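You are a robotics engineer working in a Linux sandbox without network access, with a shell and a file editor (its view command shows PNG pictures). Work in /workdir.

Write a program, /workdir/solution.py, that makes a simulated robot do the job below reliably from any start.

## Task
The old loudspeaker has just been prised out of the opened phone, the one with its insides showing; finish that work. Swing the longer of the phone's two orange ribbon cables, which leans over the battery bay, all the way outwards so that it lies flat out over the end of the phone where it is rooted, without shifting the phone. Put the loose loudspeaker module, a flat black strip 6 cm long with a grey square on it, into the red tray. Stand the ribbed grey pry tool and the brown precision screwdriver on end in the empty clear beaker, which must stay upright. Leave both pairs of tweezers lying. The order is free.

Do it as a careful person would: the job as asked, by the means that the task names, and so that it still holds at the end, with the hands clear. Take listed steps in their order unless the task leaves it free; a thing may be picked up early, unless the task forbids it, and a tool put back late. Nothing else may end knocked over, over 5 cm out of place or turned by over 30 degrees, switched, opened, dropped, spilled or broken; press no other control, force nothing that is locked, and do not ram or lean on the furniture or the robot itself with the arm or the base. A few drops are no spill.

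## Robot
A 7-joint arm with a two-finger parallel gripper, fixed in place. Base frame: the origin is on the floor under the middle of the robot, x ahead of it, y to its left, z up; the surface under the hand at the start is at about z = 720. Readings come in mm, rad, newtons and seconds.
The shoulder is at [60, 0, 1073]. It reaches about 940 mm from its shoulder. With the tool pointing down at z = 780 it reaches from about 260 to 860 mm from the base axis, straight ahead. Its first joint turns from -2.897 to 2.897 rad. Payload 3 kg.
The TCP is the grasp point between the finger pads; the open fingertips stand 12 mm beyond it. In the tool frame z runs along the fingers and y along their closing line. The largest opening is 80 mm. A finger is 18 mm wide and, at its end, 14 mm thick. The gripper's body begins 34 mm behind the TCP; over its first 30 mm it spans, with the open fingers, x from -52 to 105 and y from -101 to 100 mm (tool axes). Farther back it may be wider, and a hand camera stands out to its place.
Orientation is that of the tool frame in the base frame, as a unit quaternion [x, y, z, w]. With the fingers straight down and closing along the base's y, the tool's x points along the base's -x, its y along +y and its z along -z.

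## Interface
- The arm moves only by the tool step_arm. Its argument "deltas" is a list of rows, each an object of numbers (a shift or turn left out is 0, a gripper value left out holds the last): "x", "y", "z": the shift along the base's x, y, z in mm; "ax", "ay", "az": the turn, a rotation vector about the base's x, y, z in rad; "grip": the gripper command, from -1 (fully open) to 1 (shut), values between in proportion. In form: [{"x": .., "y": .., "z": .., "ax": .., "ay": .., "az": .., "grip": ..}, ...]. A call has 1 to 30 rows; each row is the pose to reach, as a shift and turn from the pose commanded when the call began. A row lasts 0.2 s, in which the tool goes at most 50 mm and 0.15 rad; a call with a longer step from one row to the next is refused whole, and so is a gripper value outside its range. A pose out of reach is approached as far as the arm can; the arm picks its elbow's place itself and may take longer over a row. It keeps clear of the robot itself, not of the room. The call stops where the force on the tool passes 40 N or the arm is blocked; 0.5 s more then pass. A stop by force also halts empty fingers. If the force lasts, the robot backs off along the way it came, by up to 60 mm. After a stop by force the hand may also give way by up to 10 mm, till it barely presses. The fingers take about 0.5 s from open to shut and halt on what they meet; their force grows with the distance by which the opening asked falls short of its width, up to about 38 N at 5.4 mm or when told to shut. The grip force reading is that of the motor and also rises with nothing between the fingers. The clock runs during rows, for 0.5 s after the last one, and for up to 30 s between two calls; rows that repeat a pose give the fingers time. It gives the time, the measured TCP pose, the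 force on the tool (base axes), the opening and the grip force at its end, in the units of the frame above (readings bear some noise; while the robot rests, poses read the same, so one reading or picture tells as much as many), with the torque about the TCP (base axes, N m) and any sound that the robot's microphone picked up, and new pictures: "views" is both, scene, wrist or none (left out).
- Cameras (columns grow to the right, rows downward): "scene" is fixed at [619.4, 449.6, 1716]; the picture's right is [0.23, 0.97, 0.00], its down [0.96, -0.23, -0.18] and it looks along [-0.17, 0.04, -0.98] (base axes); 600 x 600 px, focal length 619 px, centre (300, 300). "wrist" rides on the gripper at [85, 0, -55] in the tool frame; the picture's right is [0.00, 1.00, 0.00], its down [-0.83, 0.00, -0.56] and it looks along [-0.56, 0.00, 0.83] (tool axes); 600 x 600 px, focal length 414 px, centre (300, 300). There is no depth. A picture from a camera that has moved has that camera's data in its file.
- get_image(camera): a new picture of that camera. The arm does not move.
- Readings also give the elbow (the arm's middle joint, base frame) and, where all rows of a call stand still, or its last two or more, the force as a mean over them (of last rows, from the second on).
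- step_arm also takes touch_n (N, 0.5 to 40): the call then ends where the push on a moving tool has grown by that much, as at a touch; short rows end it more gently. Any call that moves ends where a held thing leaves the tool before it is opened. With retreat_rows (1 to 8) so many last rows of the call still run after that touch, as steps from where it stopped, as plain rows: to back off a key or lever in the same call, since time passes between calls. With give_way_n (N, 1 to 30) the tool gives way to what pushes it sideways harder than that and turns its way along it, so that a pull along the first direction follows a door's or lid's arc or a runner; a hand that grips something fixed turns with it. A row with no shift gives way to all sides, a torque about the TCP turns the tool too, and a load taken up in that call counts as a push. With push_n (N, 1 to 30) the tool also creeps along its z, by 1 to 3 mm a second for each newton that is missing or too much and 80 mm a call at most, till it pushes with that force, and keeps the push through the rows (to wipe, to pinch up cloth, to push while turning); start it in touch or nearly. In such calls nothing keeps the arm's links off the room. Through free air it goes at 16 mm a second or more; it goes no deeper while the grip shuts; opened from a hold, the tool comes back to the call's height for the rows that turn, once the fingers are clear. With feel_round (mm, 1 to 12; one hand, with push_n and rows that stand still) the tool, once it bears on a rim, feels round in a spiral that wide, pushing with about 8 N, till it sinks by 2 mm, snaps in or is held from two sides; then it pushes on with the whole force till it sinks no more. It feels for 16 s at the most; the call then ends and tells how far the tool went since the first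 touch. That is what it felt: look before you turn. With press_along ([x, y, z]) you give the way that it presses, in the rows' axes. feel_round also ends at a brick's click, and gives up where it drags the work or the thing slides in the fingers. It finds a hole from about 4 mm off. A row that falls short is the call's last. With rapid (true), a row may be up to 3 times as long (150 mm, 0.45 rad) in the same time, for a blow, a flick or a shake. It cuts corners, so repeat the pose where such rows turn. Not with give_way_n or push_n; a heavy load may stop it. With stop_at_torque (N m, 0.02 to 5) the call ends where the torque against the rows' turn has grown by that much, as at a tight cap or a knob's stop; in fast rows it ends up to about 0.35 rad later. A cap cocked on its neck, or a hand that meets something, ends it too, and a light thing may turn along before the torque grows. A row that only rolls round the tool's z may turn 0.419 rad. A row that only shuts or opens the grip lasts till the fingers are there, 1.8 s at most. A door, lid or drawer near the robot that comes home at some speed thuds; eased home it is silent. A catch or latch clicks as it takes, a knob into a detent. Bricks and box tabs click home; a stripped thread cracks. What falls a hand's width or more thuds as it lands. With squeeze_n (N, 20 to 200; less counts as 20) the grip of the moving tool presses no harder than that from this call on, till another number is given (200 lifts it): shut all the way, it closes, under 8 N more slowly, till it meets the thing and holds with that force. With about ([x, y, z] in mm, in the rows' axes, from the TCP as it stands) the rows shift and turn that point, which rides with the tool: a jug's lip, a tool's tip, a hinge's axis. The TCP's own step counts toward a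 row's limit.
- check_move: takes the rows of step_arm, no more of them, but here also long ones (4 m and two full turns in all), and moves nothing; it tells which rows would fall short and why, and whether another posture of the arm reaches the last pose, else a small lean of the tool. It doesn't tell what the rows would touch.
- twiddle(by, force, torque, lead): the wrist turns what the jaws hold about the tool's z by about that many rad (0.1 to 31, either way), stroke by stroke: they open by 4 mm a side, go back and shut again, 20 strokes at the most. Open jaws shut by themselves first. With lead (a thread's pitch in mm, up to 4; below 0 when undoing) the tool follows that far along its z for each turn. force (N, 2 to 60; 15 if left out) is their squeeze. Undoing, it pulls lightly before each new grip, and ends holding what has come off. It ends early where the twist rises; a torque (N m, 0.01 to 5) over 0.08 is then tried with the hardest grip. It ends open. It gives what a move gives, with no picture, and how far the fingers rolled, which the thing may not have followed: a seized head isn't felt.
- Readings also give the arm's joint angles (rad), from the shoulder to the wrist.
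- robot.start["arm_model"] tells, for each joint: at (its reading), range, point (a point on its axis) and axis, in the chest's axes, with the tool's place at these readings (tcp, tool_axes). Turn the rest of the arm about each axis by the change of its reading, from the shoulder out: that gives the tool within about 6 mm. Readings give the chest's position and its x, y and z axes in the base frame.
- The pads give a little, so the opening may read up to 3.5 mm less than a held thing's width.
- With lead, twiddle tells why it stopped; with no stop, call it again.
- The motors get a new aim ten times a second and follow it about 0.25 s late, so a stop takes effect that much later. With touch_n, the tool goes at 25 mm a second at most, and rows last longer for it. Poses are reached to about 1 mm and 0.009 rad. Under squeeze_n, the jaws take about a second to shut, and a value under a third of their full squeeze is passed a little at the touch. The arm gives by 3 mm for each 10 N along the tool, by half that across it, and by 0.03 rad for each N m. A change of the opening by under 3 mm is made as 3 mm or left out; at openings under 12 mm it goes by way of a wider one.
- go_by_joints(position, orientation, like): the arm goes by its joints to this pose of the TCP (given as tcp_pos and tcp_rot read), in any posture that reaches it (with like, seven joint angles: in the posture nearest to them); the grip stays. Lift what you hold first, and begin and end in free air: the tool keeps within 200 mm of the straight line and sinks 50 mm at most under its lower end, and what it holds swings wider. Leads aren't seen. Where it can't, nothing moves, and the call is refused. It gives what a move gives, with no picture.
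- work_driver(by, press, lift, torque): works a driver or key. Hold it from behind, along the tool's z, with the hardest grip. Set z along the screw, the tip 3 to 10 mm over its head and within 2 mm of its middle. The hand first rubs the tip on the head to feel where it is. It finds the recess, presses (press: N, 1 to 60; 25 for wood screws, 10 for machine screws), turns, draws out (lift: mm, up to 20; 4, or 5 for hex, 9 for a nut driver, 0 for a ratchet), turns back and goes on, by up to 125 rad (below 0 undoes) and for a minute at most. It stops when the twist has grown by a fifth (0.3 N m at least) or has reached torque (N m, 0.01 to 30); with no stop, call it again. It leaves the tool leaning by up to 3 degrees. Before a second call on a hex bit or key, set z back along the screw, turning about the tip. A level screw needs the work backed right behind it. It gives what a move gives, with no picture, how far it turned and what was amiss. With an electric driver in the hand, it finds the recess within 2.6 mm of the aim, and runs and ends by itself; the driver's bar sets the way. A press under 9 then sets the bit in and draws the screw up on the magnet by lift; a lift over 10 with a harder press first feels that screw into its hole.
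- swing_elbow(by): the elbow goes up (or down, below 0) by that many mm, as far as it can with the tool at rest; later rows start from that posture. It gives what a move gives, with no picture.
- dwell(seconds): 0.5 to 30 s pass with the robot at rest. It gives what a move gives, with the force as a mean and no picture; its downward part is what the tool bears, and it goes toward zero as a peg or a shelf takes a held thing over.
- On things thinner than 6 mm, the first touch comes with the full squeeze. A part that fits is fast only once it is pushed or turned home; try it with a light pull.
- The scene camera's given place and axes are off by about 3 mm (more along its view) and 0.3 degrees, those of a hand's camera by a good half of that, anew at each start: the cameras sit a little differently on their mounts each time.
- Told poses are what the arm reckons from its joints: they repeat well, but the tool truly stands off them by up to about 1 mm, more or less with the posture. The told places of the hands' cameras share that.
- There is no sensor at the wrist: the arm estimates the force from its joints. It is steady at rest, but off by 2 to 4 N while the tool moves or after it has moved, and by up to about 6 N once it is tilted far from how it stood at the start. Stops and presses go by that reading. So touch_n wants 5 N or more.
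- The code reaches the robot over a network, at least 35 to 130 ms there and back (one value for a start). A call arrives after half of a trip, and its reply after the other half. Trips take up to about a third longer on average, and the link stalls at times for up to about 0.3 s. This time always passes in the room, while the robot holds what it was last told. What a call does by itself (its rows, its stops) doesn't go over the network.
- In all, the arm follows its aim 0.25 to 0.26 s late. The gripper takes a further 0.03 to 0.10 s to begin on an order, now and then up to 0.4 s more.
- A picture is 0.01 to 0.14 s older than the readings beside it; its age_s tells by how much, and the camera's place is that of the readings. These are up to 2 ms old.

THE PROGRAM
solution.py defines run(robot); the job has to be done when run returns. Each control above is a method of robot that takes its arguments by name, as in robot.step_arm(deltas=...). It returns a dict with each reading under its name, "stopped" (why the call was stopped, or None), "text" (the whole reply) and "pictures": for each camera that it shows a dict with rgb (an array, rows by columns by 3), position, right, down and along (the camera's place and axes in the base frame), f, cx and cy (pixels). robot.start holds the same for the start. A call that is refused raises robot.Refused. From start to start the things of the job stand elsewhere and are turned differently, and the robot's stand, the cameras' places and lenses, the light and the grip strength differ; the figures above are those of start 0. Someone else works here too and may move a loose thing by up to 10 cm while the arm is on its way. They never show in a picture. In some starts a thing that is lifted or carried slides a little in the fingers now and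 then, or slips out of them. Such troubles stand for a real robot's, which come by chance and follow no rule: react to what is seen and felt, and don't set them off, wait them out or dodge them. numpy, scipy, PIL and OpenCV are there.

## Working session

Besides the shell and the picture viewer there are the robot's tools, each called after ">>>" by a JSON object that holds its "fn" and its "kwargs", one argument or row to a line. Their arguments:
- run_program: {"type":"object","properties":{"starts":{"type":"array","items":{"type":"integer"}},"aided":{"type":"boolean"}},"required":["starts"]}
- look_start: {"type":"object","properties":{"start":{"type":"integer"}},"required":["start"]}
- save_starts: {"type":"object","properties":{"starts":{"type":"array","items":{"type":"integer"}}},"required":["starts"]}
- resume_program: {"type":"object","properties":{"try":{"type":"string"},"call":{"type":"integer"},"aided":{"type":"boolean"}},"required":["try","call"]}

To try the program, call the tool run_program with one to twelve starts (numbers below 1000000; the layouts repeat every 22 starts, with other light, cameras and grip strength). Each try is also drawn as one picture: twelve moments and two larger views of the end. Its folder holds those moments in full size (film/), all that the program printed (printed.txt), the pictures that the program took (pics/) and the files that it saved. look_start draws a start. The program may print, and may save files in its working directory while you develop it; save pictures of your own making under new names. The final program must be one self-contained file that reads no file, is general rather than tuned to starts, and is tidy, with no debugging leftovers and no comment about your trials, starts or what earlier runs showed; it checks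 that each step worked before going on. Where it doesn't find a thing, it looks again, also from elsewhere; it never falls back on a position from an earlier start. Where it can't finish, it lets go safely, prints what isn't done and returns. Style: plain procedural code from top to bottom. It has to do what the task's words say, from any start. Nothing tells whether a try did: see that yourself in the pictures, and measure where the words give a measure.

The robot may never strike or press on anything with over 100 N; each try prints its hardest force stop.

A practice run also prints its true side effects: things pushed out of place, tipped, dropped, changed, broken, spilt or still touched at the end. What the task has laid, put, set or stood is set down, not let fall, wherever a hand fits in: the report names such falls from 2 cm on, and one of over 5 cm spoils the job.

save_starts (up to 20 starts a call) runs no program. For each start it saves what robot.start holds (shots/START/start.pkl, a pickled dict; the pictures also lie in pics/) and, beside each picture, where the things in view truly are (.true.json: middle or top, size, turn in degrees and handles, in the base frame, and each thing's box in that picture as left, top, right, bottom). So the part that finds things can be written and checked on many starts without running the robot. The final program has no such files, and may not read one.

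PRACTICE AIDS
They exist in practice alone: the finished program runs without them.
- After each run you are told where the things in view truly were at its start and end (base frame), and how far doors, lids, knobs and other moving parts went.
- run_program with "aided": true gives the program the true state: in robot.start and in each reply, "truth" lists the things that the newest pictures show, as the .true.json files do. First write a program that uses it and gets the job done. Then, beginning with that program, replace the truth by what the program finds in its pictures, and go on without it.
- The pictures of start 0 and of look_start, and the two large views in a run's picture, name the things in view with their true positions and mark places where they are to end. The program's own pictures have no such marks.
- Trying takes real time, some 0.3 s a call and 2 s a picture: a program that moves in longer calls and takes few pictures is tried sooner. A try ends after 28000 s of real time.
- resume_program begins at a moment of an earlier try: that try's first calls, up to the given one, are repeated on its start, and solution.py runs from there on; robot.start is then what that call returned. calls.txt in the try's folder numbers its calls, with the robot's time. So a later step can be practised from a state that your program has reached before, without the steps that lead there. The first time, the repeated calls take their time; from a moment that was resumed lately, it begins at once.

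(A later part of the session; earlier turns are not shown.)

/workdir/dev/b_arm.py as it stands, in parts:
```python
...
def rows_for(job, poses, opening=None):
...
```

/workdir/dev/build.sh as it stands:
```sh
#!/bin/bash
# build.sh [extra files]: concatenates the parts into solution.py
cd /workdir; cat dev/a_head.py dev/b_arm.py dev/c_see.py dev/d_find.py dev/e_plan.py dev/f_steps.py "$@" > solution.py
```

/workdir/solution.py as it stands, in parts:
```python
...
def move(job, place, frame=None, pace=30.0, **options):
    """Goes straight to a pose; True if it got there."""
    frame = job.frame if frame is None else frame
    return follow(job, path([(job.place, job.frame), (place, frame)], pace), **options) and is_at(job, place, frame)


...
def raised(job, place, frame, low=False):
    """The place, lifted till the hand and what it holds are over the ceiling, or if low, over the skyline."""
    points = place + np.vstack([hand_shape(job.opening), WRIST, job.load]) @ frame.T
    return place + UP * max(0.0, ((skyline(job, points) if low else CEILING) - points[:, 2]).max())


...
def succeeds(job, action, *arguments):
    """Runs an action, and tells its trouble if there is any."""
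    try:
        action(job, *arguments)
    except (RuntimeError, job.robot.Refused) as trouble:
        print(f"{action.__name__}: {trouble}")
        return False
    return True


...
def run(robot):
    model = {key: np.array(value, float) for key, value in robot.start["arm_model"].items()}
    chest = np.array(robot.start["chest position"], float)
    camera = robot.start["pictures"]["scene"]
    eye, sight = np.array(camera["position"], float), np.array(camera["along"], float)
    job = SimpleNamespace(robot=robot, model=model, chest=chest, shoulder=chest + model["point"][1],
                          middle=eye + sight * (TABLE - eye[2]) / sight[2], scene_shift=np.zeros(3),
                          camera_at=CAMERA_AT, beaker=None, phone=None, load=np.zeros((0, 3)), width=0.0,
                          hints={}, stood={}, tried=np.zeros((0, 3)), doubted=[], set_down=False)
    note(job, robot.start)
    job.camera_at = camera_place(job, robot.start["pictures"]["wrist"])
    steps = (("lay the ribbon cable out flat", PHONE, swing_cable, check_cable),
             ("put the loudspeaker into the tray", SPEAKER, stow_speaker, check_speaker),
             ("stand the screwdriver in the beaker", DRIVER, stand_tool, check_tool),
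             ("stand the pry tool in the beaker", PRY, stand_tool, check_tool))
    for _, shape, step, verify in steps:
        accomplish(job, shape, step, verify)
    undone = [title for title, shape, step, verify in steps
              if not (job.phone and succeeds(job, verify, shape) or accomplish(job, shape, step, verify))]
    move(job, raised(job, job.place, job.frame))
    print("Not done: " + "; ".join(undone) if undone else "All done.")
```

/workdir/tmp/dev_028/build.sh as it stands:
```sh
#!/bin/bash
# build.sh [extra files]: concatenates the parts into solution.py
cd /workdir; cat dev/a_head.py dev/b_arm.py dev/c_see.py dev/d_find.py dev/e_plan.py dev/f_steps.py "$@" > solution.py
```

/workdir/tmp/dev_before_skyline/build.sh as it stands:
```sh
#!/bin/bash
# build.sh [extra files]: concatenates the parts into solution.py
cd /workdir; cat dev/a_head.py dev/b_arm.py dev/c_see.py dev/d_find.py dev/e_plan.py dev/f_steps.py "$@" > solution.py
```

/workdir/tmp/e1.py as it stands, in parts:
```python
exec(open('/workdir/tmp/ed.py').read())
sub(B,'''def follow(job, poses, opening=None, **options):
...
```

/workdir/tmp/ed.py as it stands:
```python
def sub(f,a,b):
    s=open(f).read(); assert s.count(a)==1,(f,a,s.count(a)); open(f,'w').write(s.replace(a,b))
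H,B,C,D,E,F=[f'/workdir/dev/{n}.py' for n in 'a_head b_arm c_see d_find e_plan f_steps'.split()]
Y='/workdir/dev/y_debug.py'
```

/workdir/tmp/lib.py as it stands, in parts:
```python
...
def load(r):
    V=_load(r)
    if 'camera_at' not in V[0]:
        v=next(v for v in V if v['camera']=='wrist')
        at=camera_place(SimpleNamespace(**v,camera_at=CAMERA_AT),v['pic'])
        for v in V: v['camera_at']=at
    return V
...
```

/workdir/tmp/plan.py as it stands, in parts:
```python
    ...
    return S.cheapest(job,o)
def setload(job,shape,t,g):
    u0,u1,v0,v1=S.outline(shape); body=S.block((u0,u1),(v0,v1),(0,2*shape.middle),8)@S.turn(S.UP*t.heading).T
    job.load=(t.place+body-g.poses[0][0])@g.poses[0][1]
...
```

```bash
cd /workdir && sed -i 's/^def setload(job,shape,t,g):/def setload(job,shape,t,g):\n    job.origin=g.poses[0]/' tmp/plan.py && (timeout 550 python3 tmp/plan.py "range(0,11)" > tmp/p1.txt 2>&1 &) ; cd /workdir; timeout 550 python3 tmp/plan.py "range(11,22)" > tmp/p2.txt 2>&1; sleep 8; cat tmp/p1.txt tmp/p2.txt | sed 's/ fw[-0-9.]*//g; s/ cam[-+]1//g; s/ roll-\?0.00//g' | cut -c1-520
```

```text
0 cable c0.5 [0.7, 0.0, 0.0, -1.0] g[52. 19. 27. 16.] | spe c2.4 o41 u-22 F g[38.  8. 62.  3.] | tray c0.8 g12 | dri c5.7 o18 u-25 roll-0.23 relay g[52. 99.  6.  2.] |   spot c0.8 d[ 59. 130.] tw-0.8 |   c0.1 o23 u-41 F g[99. 74. 99.  4.] | in c6.3 drop11 tilt0.55 g7 | pry c3.8 o20 u-5 roll-0.05 relay g[80. 99.  6.  2.] |   spot c1.1 d[ 65. 162.] tw-1.3 |   c0.1 o22 u-56 F g[99. 87. 99. 12.] | in c0.6 drop0 tilt0.71 g9 12s
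1 cable c0.7 [0.7, 0.0, 0.0, -1.0] g[24. 23. 26. 10.] | spe c1.7 o38 u-22 F g[12.  7. 64. 14.] | tray c0.8 g7 | dri c5.6 o18 u-29 roll0.23 relay g[14. 77.  8.  2.] |   spot c1.3 d[ 73. 154.] tw1.8 |   c0.1 o23 u-41 F g[99. 99. 20. 12.] | in c6.3 drop11 tilt0.55 g7 | pry c4.5 o16 u-16 roll-0.14 relay g[51. 99.  7.  4.] |   spot c0.9 d[ 67. 118.] tw-1.3 |   c0.1 o22 u-56 F g[99. 99. 99.  7.] | in c0.6 drop0 tilt0.71 g9 11s
2 cable c0.1 [0.7, 0.0, 0.0, 0.0] g[71. 99. 26. 17.] | spe c0.0 o35 u0 F g[14. 99. 60. 37.] | tray c0.5 g9 | dri c5.5 o18 u-30 roll-0.23 relay g[58. 99.  7.  5.] |   spot c0.6 d[-106.  119.] tw-0.5 |   c0.1 o23 u-41 F g[15. 99. 99. 14.] | in c6.3 drop11 tilt0.55 g7 | pry c5.1 o16 u-5 roll0.14 relay g[99. 99.  4.  2.] |   spot c1.1 d[-149.  174.] tw-0.5 |   c0.1 o22 u-56 F g[12. 25. 99. 27.] | in c0.9 drop0 tilt0.71 g9 10s
3 cable c2.0 [0.6, -0.2, 0.0, 0.0] g[60.  9. 59. 11.] | spe c0.8 o35 u-24 F g[11.  8. 62.  2.] | tray c1.7 g9 | dri c7.2 o18 u-24 roll-0.23 relay g[44. 99.  8. -2.] |   spot c1.0 d[ 62. 206.] tw-0.8 |   c0.1 o23 u-41 F g[99. 99. 99.  9.] | in c6.3 drop11 tilt0.55 g7 | pry c4.3 o17 u-5 roll-0.09 relay g[98. 99.  5.  2.] |   spot c1.4 d[ 51. 251.] tw-1.0 |   c0.1 o22 u-56 F g[99. 80. 38.  4.] | in c0.6 drop0 tilt0.71 g9 11s
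4 cable c0.3 [0.7, 0.0, 0.0, -0.5] g[56. 30. 26. 19.] | spe c0.3 o35 u2 F g[14. 24. 60. 33.] | [strain 1.4] | tray c2.2 g9 | dri c5.4 o18 u-24 roll-0.23 relay g[45. 99.  8.  2.] |   spot c0.8 d[ 78. 102.] tw-0.8 |   c0.1 o23 u-41 F g[99. 99. 99. 14.] | in c6.3 drop11 tilt0.55 g7 | pry c3.7 o22 u-14 relay g[99. 99.  4.  3.] |   spot c0.9 d[ 72. 118.] tw-1.3 |   c0.1 o22 u-56 F g[99. 99. 99. 13.] | in c0.9 drop0 tilt0.71 g9 10s
5 cable c2.1 [0.7, -0.4, 0.0, -1.0] g[11. 19. 53. 18.] | spe c12.3 o35 u-25 relay g[ 3.  9. 66. 11.] |   spot c0.9 d[-21. 321.] tw0.0 |   c0.0 o35 u0 F g[99. 90. 75. 12.] | tray c0.6 g11 | dri c5.4 o18 u-25 roll0.23 relay g[16. 83.  9.  3.] |   spot c1.3 d[ 55. 160.] tw2.1 |   c0.1 o23 u-41 F g[98. 99. 41. 14.] | in c6.3 drop11 tilt0.55 g7 | pry c4.4 o16 u-13 roll-0.14 relay g[47. 99.  8.  6.] |   spot c1.3 d[ 54. 236.] tw-1.0 |   c0.1 o22 u-56 F g[99. 56. 50.  5.] | [strain 0.7] | in c1.3 drop0 tilt0.71 g9 10s
6 cable c1.3 [0.7, -0.2, 0.0, -1.0] g[49. 19. 41. 16.] | spe c1.0 o73 u0 F g[11. 17. 99.  5.] | tray c0.6 g11 | dri c5.4 o18 u-24 roll-0.23 relay g[35. 99.  8.  2.] |   spot c0.8 d[81. 88.] tw-0.8 |   c0.1 o23 u-41 F g[99. 89. 99. 14.] | in c6.3 drop11 tilt0.55 g7 | pry c3.9 o20 u-5 roll-0.05 relay g[66. 99.  5.  2.] |   spot c1.0 d[ 87. 120.] tw-1.3 |   c0.1 o22 u-56 F g[99. 99. 99. 14.] | in c0.6 drop0 tilt0.71 g9 9s
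7 cable c0.1 [0.7, 0.0, 0.0, 0.0] g[63. 99. 27. 16.] | spe c0.2 o35 u-1 F g[16. 99. 58. 36.] | tray c0.6 g10 | dri c5.4 o18 u-24 roll-0.23 relay g[55. 99.  7.  2.] |   spot c0.9 d[-93. 136.] tw-0.5 |   c0.1 o23 u-41 F g[10. 99. 99. 14.] | in c6.3 drop11 tilt0.55 g7 | pry c5.1 o16 u-6 roll0.14 relay g[99. 99.  5.  0.] |   spot c1.1 d[ 85. 135.] tw1.6 |   c0.1 o22 u-56 F g[99. 99. 18.  5.] | [strain 0.5] | in c1.4 drop0 tilt0.71 g9 10s
8 cable c0.1 [0.7, 0.0, 0.0, 0.0] g[68. 99. 26. 16.] | spe c0.0 o35 u0 F g[11. 99. 60. 37.] | tray c0.6 g11 | dri c5.4 o18 u-24 roll-0.23 relay g[57. 99.  8.  3.] |   spot c0.7 d[-125.  146.] tw-0.5 |   c0.1 o23 u-41 F g[10. 91. 99. 12.] | in c6.3 drop11 tilt0.55 g7 | pry c4.6 o16 u-6 roll0.14 relay g[99. 99.  6.  2.] |   spot c1.1 d[ 85. 135.] tw1.6 |   c0.1 o22 u-56 F g[99. 99. 20. 12.] | in c0.7 drop0 tilt0.71 g9 10s
9 cable c0.1 [0.7, 0.0, 0.0, 0.0] g[29. 99. 27. 13.] | spe c1.1 o38 u-5 F g[21. 99. 62.  2.] | tray c0.9 g7 | dri c5.3 o18 u-24 roll-0.23 relay g[23. 99.  9.  4.] |   spot c1.2 d[50. 96.] tw0.5 |   c0.1 o23 u-41 F g[22. 99. 12.  7.] | in c6.3 drop11 tilt0.55 g7 | pry c4.2 o17 u-5 roll-0.09 relay g[57. 99.  6.  3.] |   spot c1.5 d[ 63. 214.] tw-1.0 |   c0.1 o22 u-56 F g[99. 99. 61.  6.] | in c0.6 drop0 tilt0.71 g9 10s
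10 cable c0.1 [0.7, 0.0, 0.0, 0.0] g[68. 99. 25. 17.] | spe c0.0 o35 u0 F g[18. 99. 60. 32.] | tray c0.5 g9 | dri c5.4 o18 u-24 roll-0.23 relay g[62. 99.  7.  2.] |   spot c0.8 d[-172.  154.] tw-0.5 |   c0.1 o23 u-41 F g[52. 79. 99. 15.] | in c6.3 drop11 tilt0.55 g7 | pry c4.3 o17 u-14 roll-0.09 relay g[80. 99.  5.  5.] |   spot c1.1 d[ 63. 177.] tw-1.3 |   c0.1 o22 u-56 F g[99. 99. 36. 12.] | in c0.9 drop0 tilt0.71 g9 9s
11 cable c0.6 [0.7, 0.0, 0.0, -1.0] g[53. 19. 26. 21.] | spe c2.4 o41 u-22 F g[39.  8. 60. 15.] | tray c3.5 g9 | dri c5.3 o18 u-24 roll-0.23 relay g[45. 99.  9.  2.] |   spot c0.8 d[80. 88.] tw-0.8 |   c0.1 o23 u-41 F g[99. 88. 99. 14.] | in c6.3 drop11 tilt0.55 g7 | pry c3.5 o22 u-14 relay g[99. 99.  5.  3.] |   spot c0.8 d[82. 59.] tw-1.3 |   c0.1 o22 u-56 F g[99. 87. 99. 14.] | in c0.6 drop0 tilt0.71 g9 12s
12 cable c0.1 [0.7, 0.0, 0.0, 0.0] g[60. 26. 26. 15.] | spe c0.2 o35 u-7 F g[13.  8. 60. 24.] | tray c0.6 g8 | dri c5.4 o18 u-24 roll-0.23 relay g[52. 99.  9.  2.] |   spot c0.8 d[81. 88.] tw-0.8 |   c0.1 o23 u-41 F g[99. 99. 99. 14.] | in c6.3 drop11 tilt0.55 g7 | pry c3.5 o22 u-14 relay g[79. 99.  5.  3.] |   spot c0.8 d[80. 73.] tw-1.3 |   c0.5 o22 u-48 F g[99. 99. 99. 14.] | in c4.1 drop8 tilt0.71 g9 11s
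13 cable c0.1 [0.7, 0.0, 0.0, 0.0] g[53. 26. 26. 10.] | spe c0.9 o35 u-5 F g[20. 21. 58. 22.] | tray c3.0 g6 | dri c7.2 o18 u-24 roll-0.23 relay g[70. 99.  9. -2.] |   spot c2.6 d[ 63. 100.] tw0.5 |   c0.1 o23 u-41 F g[70. 68. 19.  3.] | in c6.3 drop11 tilt0.55 g7 | pry c3.8 o20 u-4 roll-0.05 relay g[99. 99.  8.  2.] |   spot c2.6 d[104.  16.] tw-1.0 |   c0.1 o22 u-56 F g[99. 99. 36.  8.] | in c1.2 drop0 tilt0.71 g9 15s
14 cable c0.0 [0.7, 0.0, 0.0, 0.0] g[62. 10. 28.  9.] | spe c0.7 o35 u-24 F g[16. 10. 62. 19.] | tray c0.6 g9 | dri c7.2 o18 u-24 roll-0.23 relay g[54. 99.  9. -2.] |   spot c1.2 d[ 34. 293.] tw-0.3 |   c0.1 o23 u-41 F g[99. 56.  8.  6.] | in c6.3 drop11 tilt0.55 g7 | pry c3.7 o22 u-13 relay g[99. 99.  5.  2.] |   spot c1.4 d[ 49. 266.] tw-1.0 |   c0.5 o22 u-48 F g[99. 83. 28.  9.] | in c4.3 drop8 tilt0.71 g9 12s
15 cable c0.6 [0.7, 0.0, 0.0, 1.0] g[99. 13. 28. 10.] | spe c1.0 o73 u0 F g[99. 17. 99.  5.] | tray c0.5 g11 | dri c5.4 o18 u-24 roll-0.23 relay g[99. 99.  8.  2.] |   spot c1.0 d[-240.   29.] tw-0.8 |   c0.1 o23 u-41 F g[66. 13. 96. 15.] | in c6.3 drop11 tilt0.55 g7 | pry c4.7 o16 u-26 roll-0.14 relay g[99. 99.  7.  2.] |   spot c0.9 d[-167.  102.] tw0.0 |   c0.1 o22 u-56 F g[22. 10. 62. 23.] | in c0.6 drop0 tilt0.71 g9 13s
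16 cable c0.1 [0.7, 0.0, 0.0, 0.0] g[60. 99. 25. 15.] | spe c0.3 o35 u2 F g[16. 99. 62. 33.] | tray c0.8 g9 | dri c5.4 o18 u-24 roll-0.23 relay g[50. 99.  8.  2.] |   spot c1.0 d[-183.  213.] tw-0.5 |   c0.1 o23 u-41 F g[66. 15. 58. 14.] | in c6.3 drop11 tilt0.55 g7 | pry c3.9 o20 u-14 roll-0.05 relay g[99. 99.  5.  5.] |   spot c1.3 d[ 51. 251.] tw-1.0 |   c0.1 o22 u-56 F g[99. 99. 43.  8.] | in c1.0 drop0 tilt0.71 g9 9s
17 cable c0.1 [0.7, 0.0, 0.0, 0.0] g[78. 99. 26. 12.] | spe c0.0 o35 u0 F g[18. 99. 60.  2.] | tray c2.7 g6 | dri c7.2 o18 u-30 roll-0.23 relay g[64. 99.  9. -2.] |   spot c0.9 d[ 69. 162.] tw-0.8 |   c0.1 o23 u-41 F g[99. 99. 99. 14.] | in c6.3 drop11 tilt0.55 g7 | pry c3.5 o22 u-5 relay g[98. 99.  5.  3.] |   spot c1.1 d[ 65. 162.] tw-1.3 |   c0.1 o22 u-56 F g[99. 99. 99. 12.] | in c0.6 drop0 tilt0.71 g9 9s
18 cable c2.0 [0.6, -0.2, 0.0, 0.0] g[32. 10. 60. 16.] | spe c0.7 o35 u-24 F g[11.  8. 60. 25.] | tray c0.6 g9 | dri c5.4 o18 u-24 roll-0.23 relay g[18. 99.  8.  2.] |   spot c0.8 d[81. 88.] tw-0.8 |   c0.1 o23 u-41 F g[99. 99. 99. 14.] | in c6.4 drop11 tilt0.55 g7 | pry c4.4 o16 u-13 roll0.14 relay g[71. 99.  7.  5.] |   spot c1.4 d[ 76. 194.] tw1.8 |   c0.1 o22 u-56 F g[99. 99. 57.  9.] | in c0.6 drop0 tilt0.71 g9 10s
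19 cable c0.1 [0.7, 0.0, 0.0, 0.0] g[54. 99. 26. 11.] | spe c0.3 o35 u2 F g[13. 87. 62.  2.] | tray c0.8 g9 | dri c5.4 o18 u-24 roll-0.23 relay g[45. 99.  8.  2.] |   spot c0.8 d[81. 88.] tw-0.8 |   c0.1 o23 u-41 F g[99. 99. 99. 14.] | in c6.3 drop11 tilt0.55 g7 | pry c3.5 o22 u-14 relay g[99. 99.  5.  3.] |   spot c0.8 d[84. 44.] tw-1.3 |   c0.1 o22 u-56 F g[99. 99. 99.  9.] | in c0.7 drop0 tilt0.71 g9 8s
20 cable c0.3 [0.7, 0.0, 0.0, 0.0] g[99. 99. 29. 16.] | spe c0.0 o35 u0 F g[99. 99. 62.  2.] | tray c2.2 g9 | dri c7.2 o18 u-24 roll-0.23 relay g[99. 99.  9. -2.] |   spot c0.8 d[-213.   65.] tw-0.3 |   c0.1 o23 u-41 F g[99. 31. 99. 14.] | in c6.3 drop11 tilt0.55 g7 | pry c4.1 o17 u-15 roll-0.09 relay g[99. 99.  6.  3.] |   spot c0.8 d[77. 55.] tw-1.3 |   c0.1 o22 u-56 F g[99. 99. 99. 10.] | in c0.6 drop0 tilt0.71 g9 11s
21 cable c2.8 [0.6, -0.4, 0.0, 0.0] g[72. 41. 73. 14.] | spe c0.7 o35 u2 F g[18. 28. 60.  2.] | tray c1.0 g9 | dri c7.2 o18 u-24 roll-0.23 relay g[55. 99.  9. -2.] |   spot c0.9 d[ 71. 147.] tw-0.8 |   c0.1 o23 u-41 F g[99. 99. 99. 14.] | in c6.3 drop11 tilt0.55 g7 | pry c4.7 o16 u1 roll-0.14 relay g[99. 99.  8.  2.] |   spot c1.1 d[ 65. 162.] tw-1.3 |   c0.1 o22 u-56 F g[99. 99. 99. 12.] | in c0.6 drop0 tilt0.71 g9 11s
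```

```bash
cd /workdir && grep -l "'opening': 73" runs/*/log.txt; grep -h -A4 "'opening': 73" runs/*/log.txt | cut -c1-160 | head -30; python3 - <<'EOF'
import pickle
st=pickle.load(open('/workdir/shots/15/start.pkl','rb')); print(st['chest position'], st['arm_model']['point'][1])
EOF
python3 tmp/mkresume.py 15 loudspeaker && dev/build.sh dev/y_debug.py dev/z_resume.py
```

```text
runs/010_start6/log.txt
runs/011_start14/log.txt
runs/011_start15/log.txt
runs/015_start22/log.txt
runs/015_start28/log.txt
runs/017_start40/log.txt
runs/017_start44/log.txt
runs/017_start50/log.txt
runs/023_start40/log.txt
runs/024_start40/log.txt
runs/028_start55/log.txt
runs/028_start59/log.txt
runs/028_start62/log.txt
runs/030_start103/log.txt
   70   plan 1.0 [11.  17.  99.  92.5  4.5] z [   0    0 -100] roll 0.00 [588.3 502.  732. ] {'opening': 73.0, 'final': 1.0}
   76   confirm loudspeaker v7 0.79 [ 0.1 -1.8] -0.003 err [-1.4 -0.2]
   82   lower 0.4 touch [-0.7, 0.0, 0.7]
   84   grip 0.0 -> 57.8 42.9
   90     truth old loudspeaker module ([696.0, 287.0, 993.0], -83.0, 18, None) [989.0, 998.0]
--
  120   plan 7.2 [ 7.2  3.  99.  99.  35.4] z [ -2  26 -97] roll -0.00 [485.1 515.6 733.9] {'opening': 73.0, 'final': 1.0}
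  130   confirm loudspeaker v11 0.64 [0.  1.8] -0.002 err [-0.1  1.1]
  137   lower 0.5 touch [-1.1, -0.6, 2.0]
  139   grip 0.0 -> 57.8 35.1
  146     truth old loudspeaker module ([543.0, 385.0, 993.0], -40.0, 32, None) [986.0, 1000.0]
--
   72   plan 1.0 [99.  17.  99.  94.1  3.4] z [   0    0 -100] roll -0.00 [664.4  43.1 732. ] {'opening': 73.0, 'final': 1.0}
   81   confirm loudspeaker v7 0.83 [-1.   0.2] -0.005 err [-1.4  0.2]
   87   lower 1.7 touch [-1.2, -0.3, 0.9]
   89   grip 0.0 -> 58.0 32.6
   95     truth old loudspeaker module ([584.0, -185.0, 992.0], -127.0, 17, None) [987.0, 997.0]
--
   73   plan 1.4 [10.9 15.2 74.5 70.   1.5] z [  0  17 -98] roll -0.00 [536.7 499.3 733.4] {'opening': 73.0, 'final': 1.0}
   91   confirm loudspeaker v8 0.90 [1.2 2.3] 0.000 err [-0.9  0. ]
   98   lower 0.0 touch [0.1, -0.9, 2.2]
  100   grip 0.0 -> 57.8 31.9
  102   plan 0.0 [99.   8.7 75.2 75.  99. ] z [  0  17 -99] roll 0.00 [632.9 329.8 736.4] {'opening': 71.0}
--
   77   plan 1.0 [11.  17.  99.  92.5  4.5] z [   0    0 -100] roll 0.00 [585.4 500.3 732. ] {'opening': 73.0, 'final': 1.0}
   87   confirm loudspeaker v8 0.77 [0.8 0.4] -0.001 err [ 0.8 -0.8]
   94   lower 0.6 touch [1.3, 0.9, -0.1]
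   96   grip 0.0 -> 0.0 26.8
   96   ! stow_speaker the fingers did not close on the loudspeaker
--
[-0.1, 0.0, 1072.9] [60.0, 0.0, 0.0]
```

>>> {"fn": "resume_program", "kwargs": {
  "try": "029_start103",
  "call": 50,
  "aided": true
}}

```text
start 103: the program ran to its end; ended at 292 s after 67 calls; force stops 0; side effects: none; picture: runs/035_start103/film.png
truly, at the start (base frame, mm): wide orange flat cable middle [545.0, 91.0, 734.0], turned to 158.0 degrees (shut 0.0, open 180.0); old loudspeaker module middle [663.0, 45.0, 722.0], turned -135.0 degrees; red job tray middle [612.0, -145.0, 745.0], turned -135.0 degrees; ribbed pry tool middle [697.0, 272.0, 724.0], turned 126.0 degrees; clear water beaker middle [925.0, 64.0, 778.0], turned 136.0 degrees; precision screwdriver middle [694.0, 216.0, 726.0], turned -82.0 degrees; wide cable plug middle [585.0, 127.0, 764.0], turned to -11.0 degrees (shut -25.0, open 1.0); wide cable middle middle [566.0, 110.0, 747.0], turned to -7.1 degrees (shut -25.0, open 1.0); short brown flat cable middle [514.0, 131.0, 723.0], turned to -0.0 degrees (shut 0.0, open 100.0); old phone battery middle [489.0, -17.0, 722.0], turned 179.0 degrees; opened phone middle [551.0, 132.0, 724.0], turned -137.0 degrees; old phone battery lead middle [541.0, 4.0, 723.0], turned to -0.1 degrees (shut -10.0, open 170.0); old phone battery pull tab middle [490.0, -57.0, 722.0], turned to -9.0 degrees (shut -9.0, open 180.0); front camera module middle [591.0, 54.0, 722.0], turned -102.0 degrees
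truly, at the end (base frame, mm): wide orange flat cable middle [524.0, 64.0, 727.0], turned to 0.6 degrees (shut 0.0, open 180.0); old loudspeaker module middle [645.0, -113.0, 726.0], turned -139.0 degrees; red job tray middle [612.0, -145.0, 745.0], turned -135.0 degrees; ribbed pry tool middle [697.0, 272.0, 724.0], turned 126.0 degrees; clear water beaker middle [925.0, 64.0, 778.0], turned 136.0 degrees; blue flux box middle [817.0, 165.0, 750.0], turned -91.0 degrees; wipes box middle [889.0, 179.0, 761.0], turned -92.0 degrees; black port tester middle [889.0, 179.0, 736.0], turned -89.0 degrees; clear parts tub middle [855.0, 204.0, 750.0], turned -91.0 degrees; solder paste box middle [807.0, 202.0, 738.0], turned -160.0 degrees; stickers box middle [895.0, 226.0, 754.0], turned -90.0 degrees; red phone middle [909.0, -60.0, 724.0], turned -127.0 degrees; amber heat tape roll middle [842.0, 230.0, 740.0], turned -135.0 degrees; navy tin lid middle [800.0, 236.0, 736.0], turned -135.0 degrees; teal phone middle [831.0, -138.0, 724.0], turned -139.0 degrees; black pry card middle [793.0, 243.0, 720.0], turned -135.0 degrees
truly, parts that move: wide orange flat cable turns from 0 (shut) to 180 (open) degrees: 158 at the start, 0.6 to 158 on the way, 0.6 at the end; wide cable plug turns from -25 (shut) to 1 (open) degrees: -11 at the start, -25 to -7.5 on the way, -7.5 at the end; wide cable middle turns from -25 (shut) to 1 (open) degrees: -7.1 at the start, -25 to -0.5 on the way, -0.5 at the end; short brown flat cable turns from 0 (shut) to 100 (open) degrees: -0 at the start, -0 to -0 on the way, -0 at the end; old phone battery lead turns from -10 (shut) to 170 (open) degrees: -0.1 at the start, -0.1 to -0.1 on the way, -0.1 at the end; old phone battery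 pull tab turns from -9 (shut) to 180 (open) degrees: -9 at the start, -9 to -9 on the way, -9 at the end; brackets drawer slides from 0 (shut) to 105 (open) mm: 0 at the start, 0 to 0 on the way, 0 at the end; alcohol pump dish slides from 0 (shut) to 4 (open) mm: -0 at the start, -0 to -0 on the way, -0 at the end
stow_speaker: there is no room for the hand
check_speaker: the loudspeaker has not been set down
stow_speaker: there is no room for the hand
check_speaker: the loudspeaker has not been set down
check_tool: the screwdriver does not stand in the beaker
check_tool: the pry tool does not stand in the beaker
All done.
```

```bash
cd /workdir && grep -v "search" runs/035_start103/log.txt | cut -c1-220 | head -50
```

```text
  149 survey done cpu 8
  162   ! cheapest there is no room for the hand
  162   ! stow_speaker there is no room for the hand
  164   grip 80.0 -> 80.0 0.1 [0.16, 0.55, -0.11, 1.73, -0.3, 0.95, -1.2]
  166 free_hand done cpu 13
  166   ! check_speaker the loudspeaker has not been set down
  169 survey done cpu 19
  184   ! cheapest there is no room for the hand
  184   ! stow_speaker there is no room for the hand
  186   grip 80.0 -> 80.0 0.0 [0.11, 0.54, -0.06, 1.73, -0.33, 0.95, -1.17]
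  188 free_hand done cpu 24
  188   ! check_speaker the loudspeaker has not been set down
  192 survey done cpu 30
  206   plan 1.7 [ 99.    9.7  -9.8 -25.7  24.4] z [ 25  23 -94] roll 0.00 [713.2 -40.4 734.3] {'opening': 73.0, 'final': 1.0}
  216   confirm loudspeaker v10 0.51 [-0.5  2.4] 0.075 err [-0.8 -2.2]
  222   lower 0.7 touch [-0.2, -2.1, 2.8]
  223   grip 0.0 -> 58.0 30.4 [-0.27, 0.83, 0.22, 1.86, 0.45, 0.28, -1.38]
  225   plan 0.8 [99.   8.4 65.4 50.6 99. ] z [ 25  24 -94] roll -0.00 [ 650.1 -109.7  737.9] {'opening': 71.0}
  225   route 49 59 60 61 62 62 62
  234   lower 1.1 touch [-1.1, -2.2, 1.5]
  236   grip 71.0 -> 71.0 0.1 [-0.48, 0.73, 0.29, 2.06, 0.51, 0.22, -1.56]
  238 stow_speaker done cpu 36
  242     truth old loudspeaker module ([645.0, -113.0, 726.0], -139.0, 0, None) [724.0, 727.0]
  242 check_speaker done cpu 38
  247   cable -1.0 v12 0.6
  247 check_cable done cpu 39
  250 check_speaker done cpu 40
  255   standing screwdriver v14 0.16 [  0.3 -29.9] [ 31.5 -14. ]
  257   standing screwdriver v15 0.15 [ 29.8 -15.1] [  0.8 -26.7]
  263   standing screwdriver v16 0.22 [ 30. -15.] [ 28.  -17.3]
  268   standing screwdriver v17 0.30 [ 24.7 -20.1] [ -9.8 -32.9]
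  268   ! check_tool the screwdriver does not stand in the beaker
  275   standing pry tool v18 0.09 [ 14.5 -29.9] [-23.4 -20.4]
  280   standing pry tool v19 0.10 [ 14.5 -25.1] [-27.6 -32. ]
  286   standing pry tool v20 0.28 [-5.2 25. ] [-17.3  21.1]
  290   standing pry tool v21 0.21 [ 19.2 -20. ] [-44.5 -19.5]
  290   ! check_tool the pry tool does not stand in the beaker
```

```bash
cd /workdir && python3 tmp/mkresume.py 20 "pry tool" && dev/build.sh dev/y_debug.py dev/z_resume.py
```

```text
(no output)
```

>>> {"fn": "resume_program", "kwargs": {
  "try": "029_start108",
  "call": 110,
  "aided": true
}}

```text
start 108: the program crashed; ended at 302 s after 5 calls; force stops 0; side effects: none; picture: runs/036_start108/film.png
truly, at the start (base frame, mm): wide orange flat cable middle [298.0, 369.0, 734.0], turned to 158.0 degrees (shut 0.0, open 180.0); old loudspeaker module middle [344.0, 486.0, 722.0], turned -45.0 degrees; red job tray middle [701.0, 542.0, 745.0], turned -141.0 degrees; ribbed pry tool middle [117.0, 521.0, 724.0], turned -144.0 degrees; clear water beaker middle [287.0, 806.0, 778.0], turned 28.0 degrees; precision screwdriver middle [173.0, 518.0, 726.0], turned 8.0 degrees; screen cleaner spray trigger middle [24.0, 767.0, 900.0], turned to -0.0 degrees (shut 0.0, open 20.0); perforated tweezer leaf middle [130.0, 494.0, 726.0], turned to 1.7 degrees (shut 0.0, open 2.0); perforated tweezers middle [120.0, 492.0, 723.0], turned -168.0 degrees; fine tweezers middle [154.0, 472.0, 724.0], turned 46.0 degrees; old blue toothbrush middle [66.0, 566.0, 727.0], turned -45.0 degrees; fine tweezer leaf middle [154.0, 462.0, 724.0], turned to 8.2 degrees (shut 0.0, open 8.0); wide cable plug middle [262.0, 408.0, 764.0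], turned to -11.0 degrees (shut -25.0, open 1.0); sim eject pin middle [184.0, 546.0, 720.0], turned -45.0 degrees; navy tin lid middle [152.0, 624.0, 736.0], turned -45.0 degrees; swivel cap middle [231.0, 526.0, 728.0], turned to 0.0 degrees (shut 0.0, open 360.0)
truly, at the end (base frame, mm): wide orange flat cable middle [325.0, 348.0, 727.0], turned to 0.4 degrees (shut 0.0, open 180.0); old loudspeaker module middle [683.0, 528.0, 726.0], turned -51.0 degrees; red job tray middle [701.0, 542.0, 745.0], turned -141.0 degrees; ribbed pry tool middle [72.0, 415.0, 724.0], turned 141.0 degrees; clear water beaker middle [287.0, 806.0, 778.0], turned 28.0 degrees; precision screwdriver middle [297.0, 810.0, 776.0], turned 21.0 degrees; fine tweezer leaf middle [154.0, 461.0, 724.0], turned to 8.2 degrees (shut 0.0, open 8.0); fine tweezers middle [154.0, 471.0, 724.0], turned 44.0 degrees; perforated tweezer leaf middle [131.0, 496.0, 723.0], turned to 1.7 degrees (shut 0.0, open 2.0); perforated tweezers middle [122.0, 495.0, 721.0], turned -170.0 degrees; old blue toothbrush middle [66.0, 566.0, 727.0], turned -45.0 degrees; opened phone middle [256.0, 375.0, 724.0], turned -47.0 degrees; sim eject pin middle [184.0, 546.0, 720.0], turned -45.0 degrees; short brown flat cable middle [257.0, 338.0, 723.0], turned to -0.0 degrees (shut 0.0, open 100.0); black pry card middle [146.0, 617.0, 720.0], turned -45.0 degrees; navy tin lid middle [152.0, 624.0, 736.0], turned -45.0 degrees
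truly, parts that move: wide orange flat cable turns from 0 (shut) to 180 (open) degrees: 158 at the start, 0.4 to 158 on the way, 0.4 at the end; screen cleaner spray trigger turns from 0 (shut) to 20 (open) degrees: -0 at the start, -0 to -0 on the way, -0 at the end; perforated tweezer leaf turns from 0 (shut) to 2 (open) degrees: 1.7 at the start, 1.7 to 1.7 on the way, 1.7 at the end; fine tweezer leaf turns from 0 (shut) to 8 (open) degrees: 8.2 at the start, 8.2 to 8.2 on the way, 8.2 at the end; wide cable plug turns from -25 (shut) to 1 (open) degrees: -11 at the start, -11 to -11 on the way, -11 at the end; swivel cap turns from 0 (shut) to 360 (open) degrees: 0 at the start, 0 to 0 on the way, 0 at the end; short brown flat cable turns from 0 (shut) to 100 (open) degrees: -0 at the start, -0 to -0 on the way, -0 at the end
Traceback (most recent call last):
  File "solution.py", line 1309, in run
    _run2(r)
    ~~~~~^^^
  File "solution.py", line 1290, in run
    try: _run(robot)
         ~~~~^^^^^^^
  File "solution.py", line 1212, in run
    accomplish(job, shape, step, verify)
    ~~~~~~~~~~^^^^^^^^^^^^^^^^^^^^^^^^^^
  File "solution.py", line 1299, in accomplish
    return _acc(job, shape, step, verify) if shape.name in ['pry tool'] else True
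           ~~~~^^^^^^^^^^^^^^^^^^^^^^^^^^
  File "solution.py", line 1186, in accomplish
    if succeeds(job, survey) and not succeeds(job, step, shape):
       ~~~~~~~~^^^^^^^^^^^^^
  File "solution.py", line 1176, in succeeds
    action(job, *arguments)
    ~~~~~~^^^^^^^^^^^^^^^^^
  File "solution.py", line 1231, in g
    r = f(*a, **k)
  File "solution.py", line 769, in survey
    travel(job, job.shoulder + 330 * level(outward) - 60 * UP, hand_axes(outward))
    ~~~~~~^^^^^^^^^^^^^^^^^^^^^^^^^^^^^^^^^^^^^^^^^^^^^^^^^^^^^^^^^^^^^^^^^^^^^^^^
  File "solution.py", line 240, in travel
    sidestep(job, way[0][0])
    ~~~~~~~~^^^^^^^^^^^^^^^^
  File "solution.py", line 227, in sidestep
    if job.robot.check_move(deltas=rows_for(job, way))["every row is in reach"]:
       ~~~~~~~~~~~~~~~~~~~~~~~~~~~~~~~~~~~~~~~~~~~~~~~^^^^^^^^^^^^^^^^^^^^^^^^^
KeyError: 'every row is in reach'
```

```bash
cd /workdir && python3 - <<'EOF'
exec(open('/workdir/tmp/ed.py').read())
sub(B,'''if job.robot.check_move(deltas=rows_for(job, way))["every row is in reach"]:''','''if "every row is in reach" in job.robot.check_move(deltas=rows_for(job, way))["text"]:''')
EOF
dev/build.sh dev/y_debug.py dev/z_resume.py
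```

```text
(no output)
```

>>> {"fn": "resume_program", "kwargs": {
  "try": "029_start108",
  "call": 110,
  "aided": true
}}

```text
start 108: the program ran to its end; ended at 407 s after 44 calls; force stops 0; side effects: none; picture: runs/037_start108/film.png
truly, at the start (base frame, mm): wide orange flat cable middle [298.0, 369.0, 734.0], turned to 158.0 degrees (shut 0.0, open 180.0); old loudspeaker module middle [344.0, 486.0, 722.0], turned -45.0 degrees; red job tray middle [701.0, 542.0, 745.0], turned -141.0 degrees; ribbed pry tool middle [117.0, 521.0, 724.0], turned -144.0 degrees; clear water beaker middle [287.0, 806.0, 778.0], turned 28.0 degrees; precision screwdriver middle [173.0, 518.0, 726.0], turned 8.0 degrees; screen cleaner spray trigger middle [24.0, 767.0, 900.0], turned to -0.0 degrees (shut 0.0, open 20.0); perforated tweezer leaf middle [130.0, 494.0, 726.0], turned to 1.7 degrees (shut 0.0, open 2.0); perforated tweezers middle [120.0, 492.0, 723.0], turned -168.0 degrees; fine tweezers middle [154.0, 472.0, 724.0], turned 46.0 degrees; old blue toothbrush middle [66.0, 566.0, 727.0], turned -45.0 degrees; fine tweezer leaf middle [154.0, 462.0, 724.0], turned to 8.2 degrees (shut 0.0, open 8.0); wide cable plug middle [262.0, 408.0, 764.0], turned to -11.0 degrees (shut -25.0, open 1.0); sim eject pin middle [184.0, 546.0, 720.0], turned -45.0 degrees; navy tin lid middle [152.0, 624.0, 736.0], turned -45.0 degrees; swivel cap middle [231.0, 526.0, 728.0], turned to 0.0 degrees (shut 0.0, open 360.0)
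truly, at the end (base frame, mm): wide orange flat cable middle [325.0, 348.0, 727.0], turned to 0.4 degrees (shut 0.0, open 180.0); old loudspeaker module middle [683.0, 528.0, 726.0], turned -51.0 degrees; red job tray middle [701.0, 542.0, 745.0], turned -141.0 degrees; ribbed pry tool middle [298.0, 802.0, 793.0], turned -176.0 degrees; clear water beaker middle [291.0, 807.0, 778.0], turned 28.0 degrees; precision screwdriver middle [303.0, 813.0, 777.0], turned 32.0 degrees; swivel cap middle [316.0, 821.0, 833.0], turned to -3.7 degrees (shut 0.0, open 360.0); wipes box middle [210.0, 712.0, 761.0], turned -2.0 degrees; alcohol pump dish middle [130.0, 859.0, 805.0], slid to -0.0 (shut 0.0, open 4.0); black port tester middle [209.0, 712.0, 736.0], turned 1.0 degrees; stickers box middle [163.0, 718.0, 754.0], turned 0.0 degrees; clear parts tub middle [185.0, 678.0, 750.0], turned -1.0 degrees; blue solder wick spool middle [164.0, 718.0, 730.0], turned -45.0 degrees; blue flux box middle [224.0, 640.0, 750.0], turned -1.0 degrees; black circuit board middle [343.0, 859.0, 721.0], turned -53.0 degrees; alcohol dispenser middle [130.0, 859.0, 759.0], turned 135.0 degrees
truly, parts that move: wide orange flat cable turns from 0 (shut) to 180 (open) degrees: 158 at the start, 0.4 to 158 on the way, 0.4 at the end; screen cleaner spray trigger turns from 0 (shut) to 20 (open) degrees: -0 at the start, -0 to -0 on the way, -0 at the end; perforated tweezer leaf turns from 0 (shut) to 2 (open) degrees: 1.7 at the start, 1.7 to 1.7 on the way, 1.7 at the end; fine tweezer leaf turns from 0 (shut) to 8 (open) degrees: 8.2 at the start, 8.2 to 8.2 on the way, 8.2 at the end; wide cable plug turns from -25 (shut) to 1 (open) degrees: -11 at the start, -11 to 1 on the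 way, 1 at the end; swivel cap turns from 0 (shut) to 360 (open) degrees: 0 at the start, -3.7 to 0.2 on the way, -3.7 at the end; short brown flat cable turns from 0 (shut) to 100 (open) degrees: -0 at the start, -0 to -0 on the way, -0 at the end; wide cable middle turns from -25 (shut) to 1 (open) degrees: -4.3 at the start, -4.3 to -4.3 on the way, -4.3 at the end
check_speaker: the loudspeaker has not been set down
All done.
```

```bash
cd /workdir && cut -c1-220 runs/037_start108/log.txt | head -50; cat runs/037_start108/calls.txt | sed -n 108,130p
```

```text
  308   go_by_joints [ 1.9 -0.9 -0.8  2.7 -0.6  1.2  0.5] [ 1.1 -0.6  0.   2.8 -0.   0.9 -0. ] [ 212.   293.  1047.5] [ 212.4  292.7 1047.9]
  311   search red tray v0 scene 0.97 [712.7 550.2] 129 err [ 1.  14.2]
  311   search beaker v0 scene 0.92 [296.7 815.1] 0 err [-9.7 -9.1]
  322   search beaker v1 wrist 0.81 [288.4 806.5] 0 err [-1.4 -0.5]
  322   search opened phone v0 scene 0.77 [259.5 374.9] 313 
  322 survey done cpu 10
  322   search pry tool v0 scene 0.58 0.51 0.24 0.24 0.21 [ 74.5 416. ] 141 err [1.3 2.4]
  335   search pry tool v2 wrist 0.71 [ 70.5 415.3] 141 err [-1.4 -0.7]
  335   plan 0.1 [99.  99.  99.  99.  13.7] z [-55  44 -71] roll 0.00 [114.1 380.1 734.9] {'opening': 22.0, 'final': 1.0}
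  349   confirm pry tool v3 0.70 [-0.2 -1.2] -0.001 err [-1.2  0.5]
  356   lower 0.6 touch [-1.4, -0.3, 2.2]
  357   grip 0.0 -> 7.8 37.6 [1.34, 0.47, -0.1, 2.57, 1.82, 0.8, 0.15]
  357   sound pry tool v4 0.56 err [-0.7  0.9]
  359   plan 0.2 [15.  99.  63.   2.5 99. ] z [ 56  15 -81] roll -0.00 [294.9 807.8 858.7] {'drop': 0.0, 'opening': 20.0}
  359   route 35 36 36 35 177 177 178 178 179 179 179 179 179 179 178 175 176 176 175 177 177 180 181 184 185 189 190
  373     truth ribbed pry tool ([295.0, 808.0, 845.0], -165.0, 81, None) [765.0, 924.0]
  373   walls v5 0.84
  378   lower 2.1 touch [-2.5, -0.5, 1.6]
  379   grip 20.0 -> 19.8 0.0 [1.61, 1.21, -0.47, 0.9, -0.19, 0.85, 1.33]
  380 stand_tool done cpu 20
  384     truth precision screwdriver ([303.0, 813.0, 777.0], 32.0, 76, None) [722.0, 831.0]
  384     truth ribbed pry tool ([298.0, 802.0, 793.0], -176.0, 61, None) [722.0, 865.0]
  384     truth clear water beaker ([291.0, 807.0, 778.0], 28.0, 0, None) [720.0, 835.0]
  384   search beaker v6 wrist 0.79 [290. 807.] 0 err [1. 0.]
  384   standing pry tool v6 0.89 [-29.1  -9.9] [44.6 -0.9]
  384 check_tool done cpu 22
  396   search opened phone v7 wrist 0.78 [256.7 374.6] 314 
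  396   cable -2.5 v7 0.4
  396 check_cable done cpu 24
  396   ! check_speaker the loudspeaker has not been set down
  401   search beaker v8 wrist 0.72 [290.4 806.8] 0 err [0.6 0.2]
  401   standing screwdriver v8 0.67 [0.3 5. ] [35.1  4.6]
  401 check_tool done cpu 25
  404   search beaker v9 wrist 0.78 [290.8 806.9] 0 err [0.2 0.1]
  404   standing pry tool v9 0.82 [-29.1  -9.9] [44.3 -3.3]
  404 check_tool done cpu 27
108 295.5 s step_arm
109 296.6 s step_arm
110 298.2 s step_arm
111 299.7 s step_arm
112 299.8 s get_image
113 299.8 s get_image
114 301.6 s step_arm
115 301.6 s check_move
116 301.7 s check_move
117 303.6 s step_arm
118 307.4 s step_arm
119 308.3 s step_arm
120 310.4 s go_by_joints
121 311.4 s step_arm
122 311.4 s get_image
123 321.8 s step_arm
124 321.9 s get_image
125 335.1 s step_arm
126 335.1 s get_image
127 343.7 s step_arm
128 349.1 s step_arm
129 349.1 s get_image
130 350.2 s step_arm
```

```bash
cd /workdir && python3 - <<'EOF'
exec(open('/workdir/tmp/ed.py').read())
sub(F,'''    except (RuntimeError, job.robot.Refused) as trouble:''','''    except Exception as trouble:''')
sub(F,'''    move(job, raised(job, job.place, job.frame))
    print(''','''    succeeds(job, move, raised(job, job.place, job.frame))
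    print(''')
EOF
dev/build.sh && awk 'length>120' solution.py; python3 -m pyflakes solution.py 2>&1 | head; cp solution.py tmp/solution_038.py
```

```text
python3.13: No module named pyflakes
```

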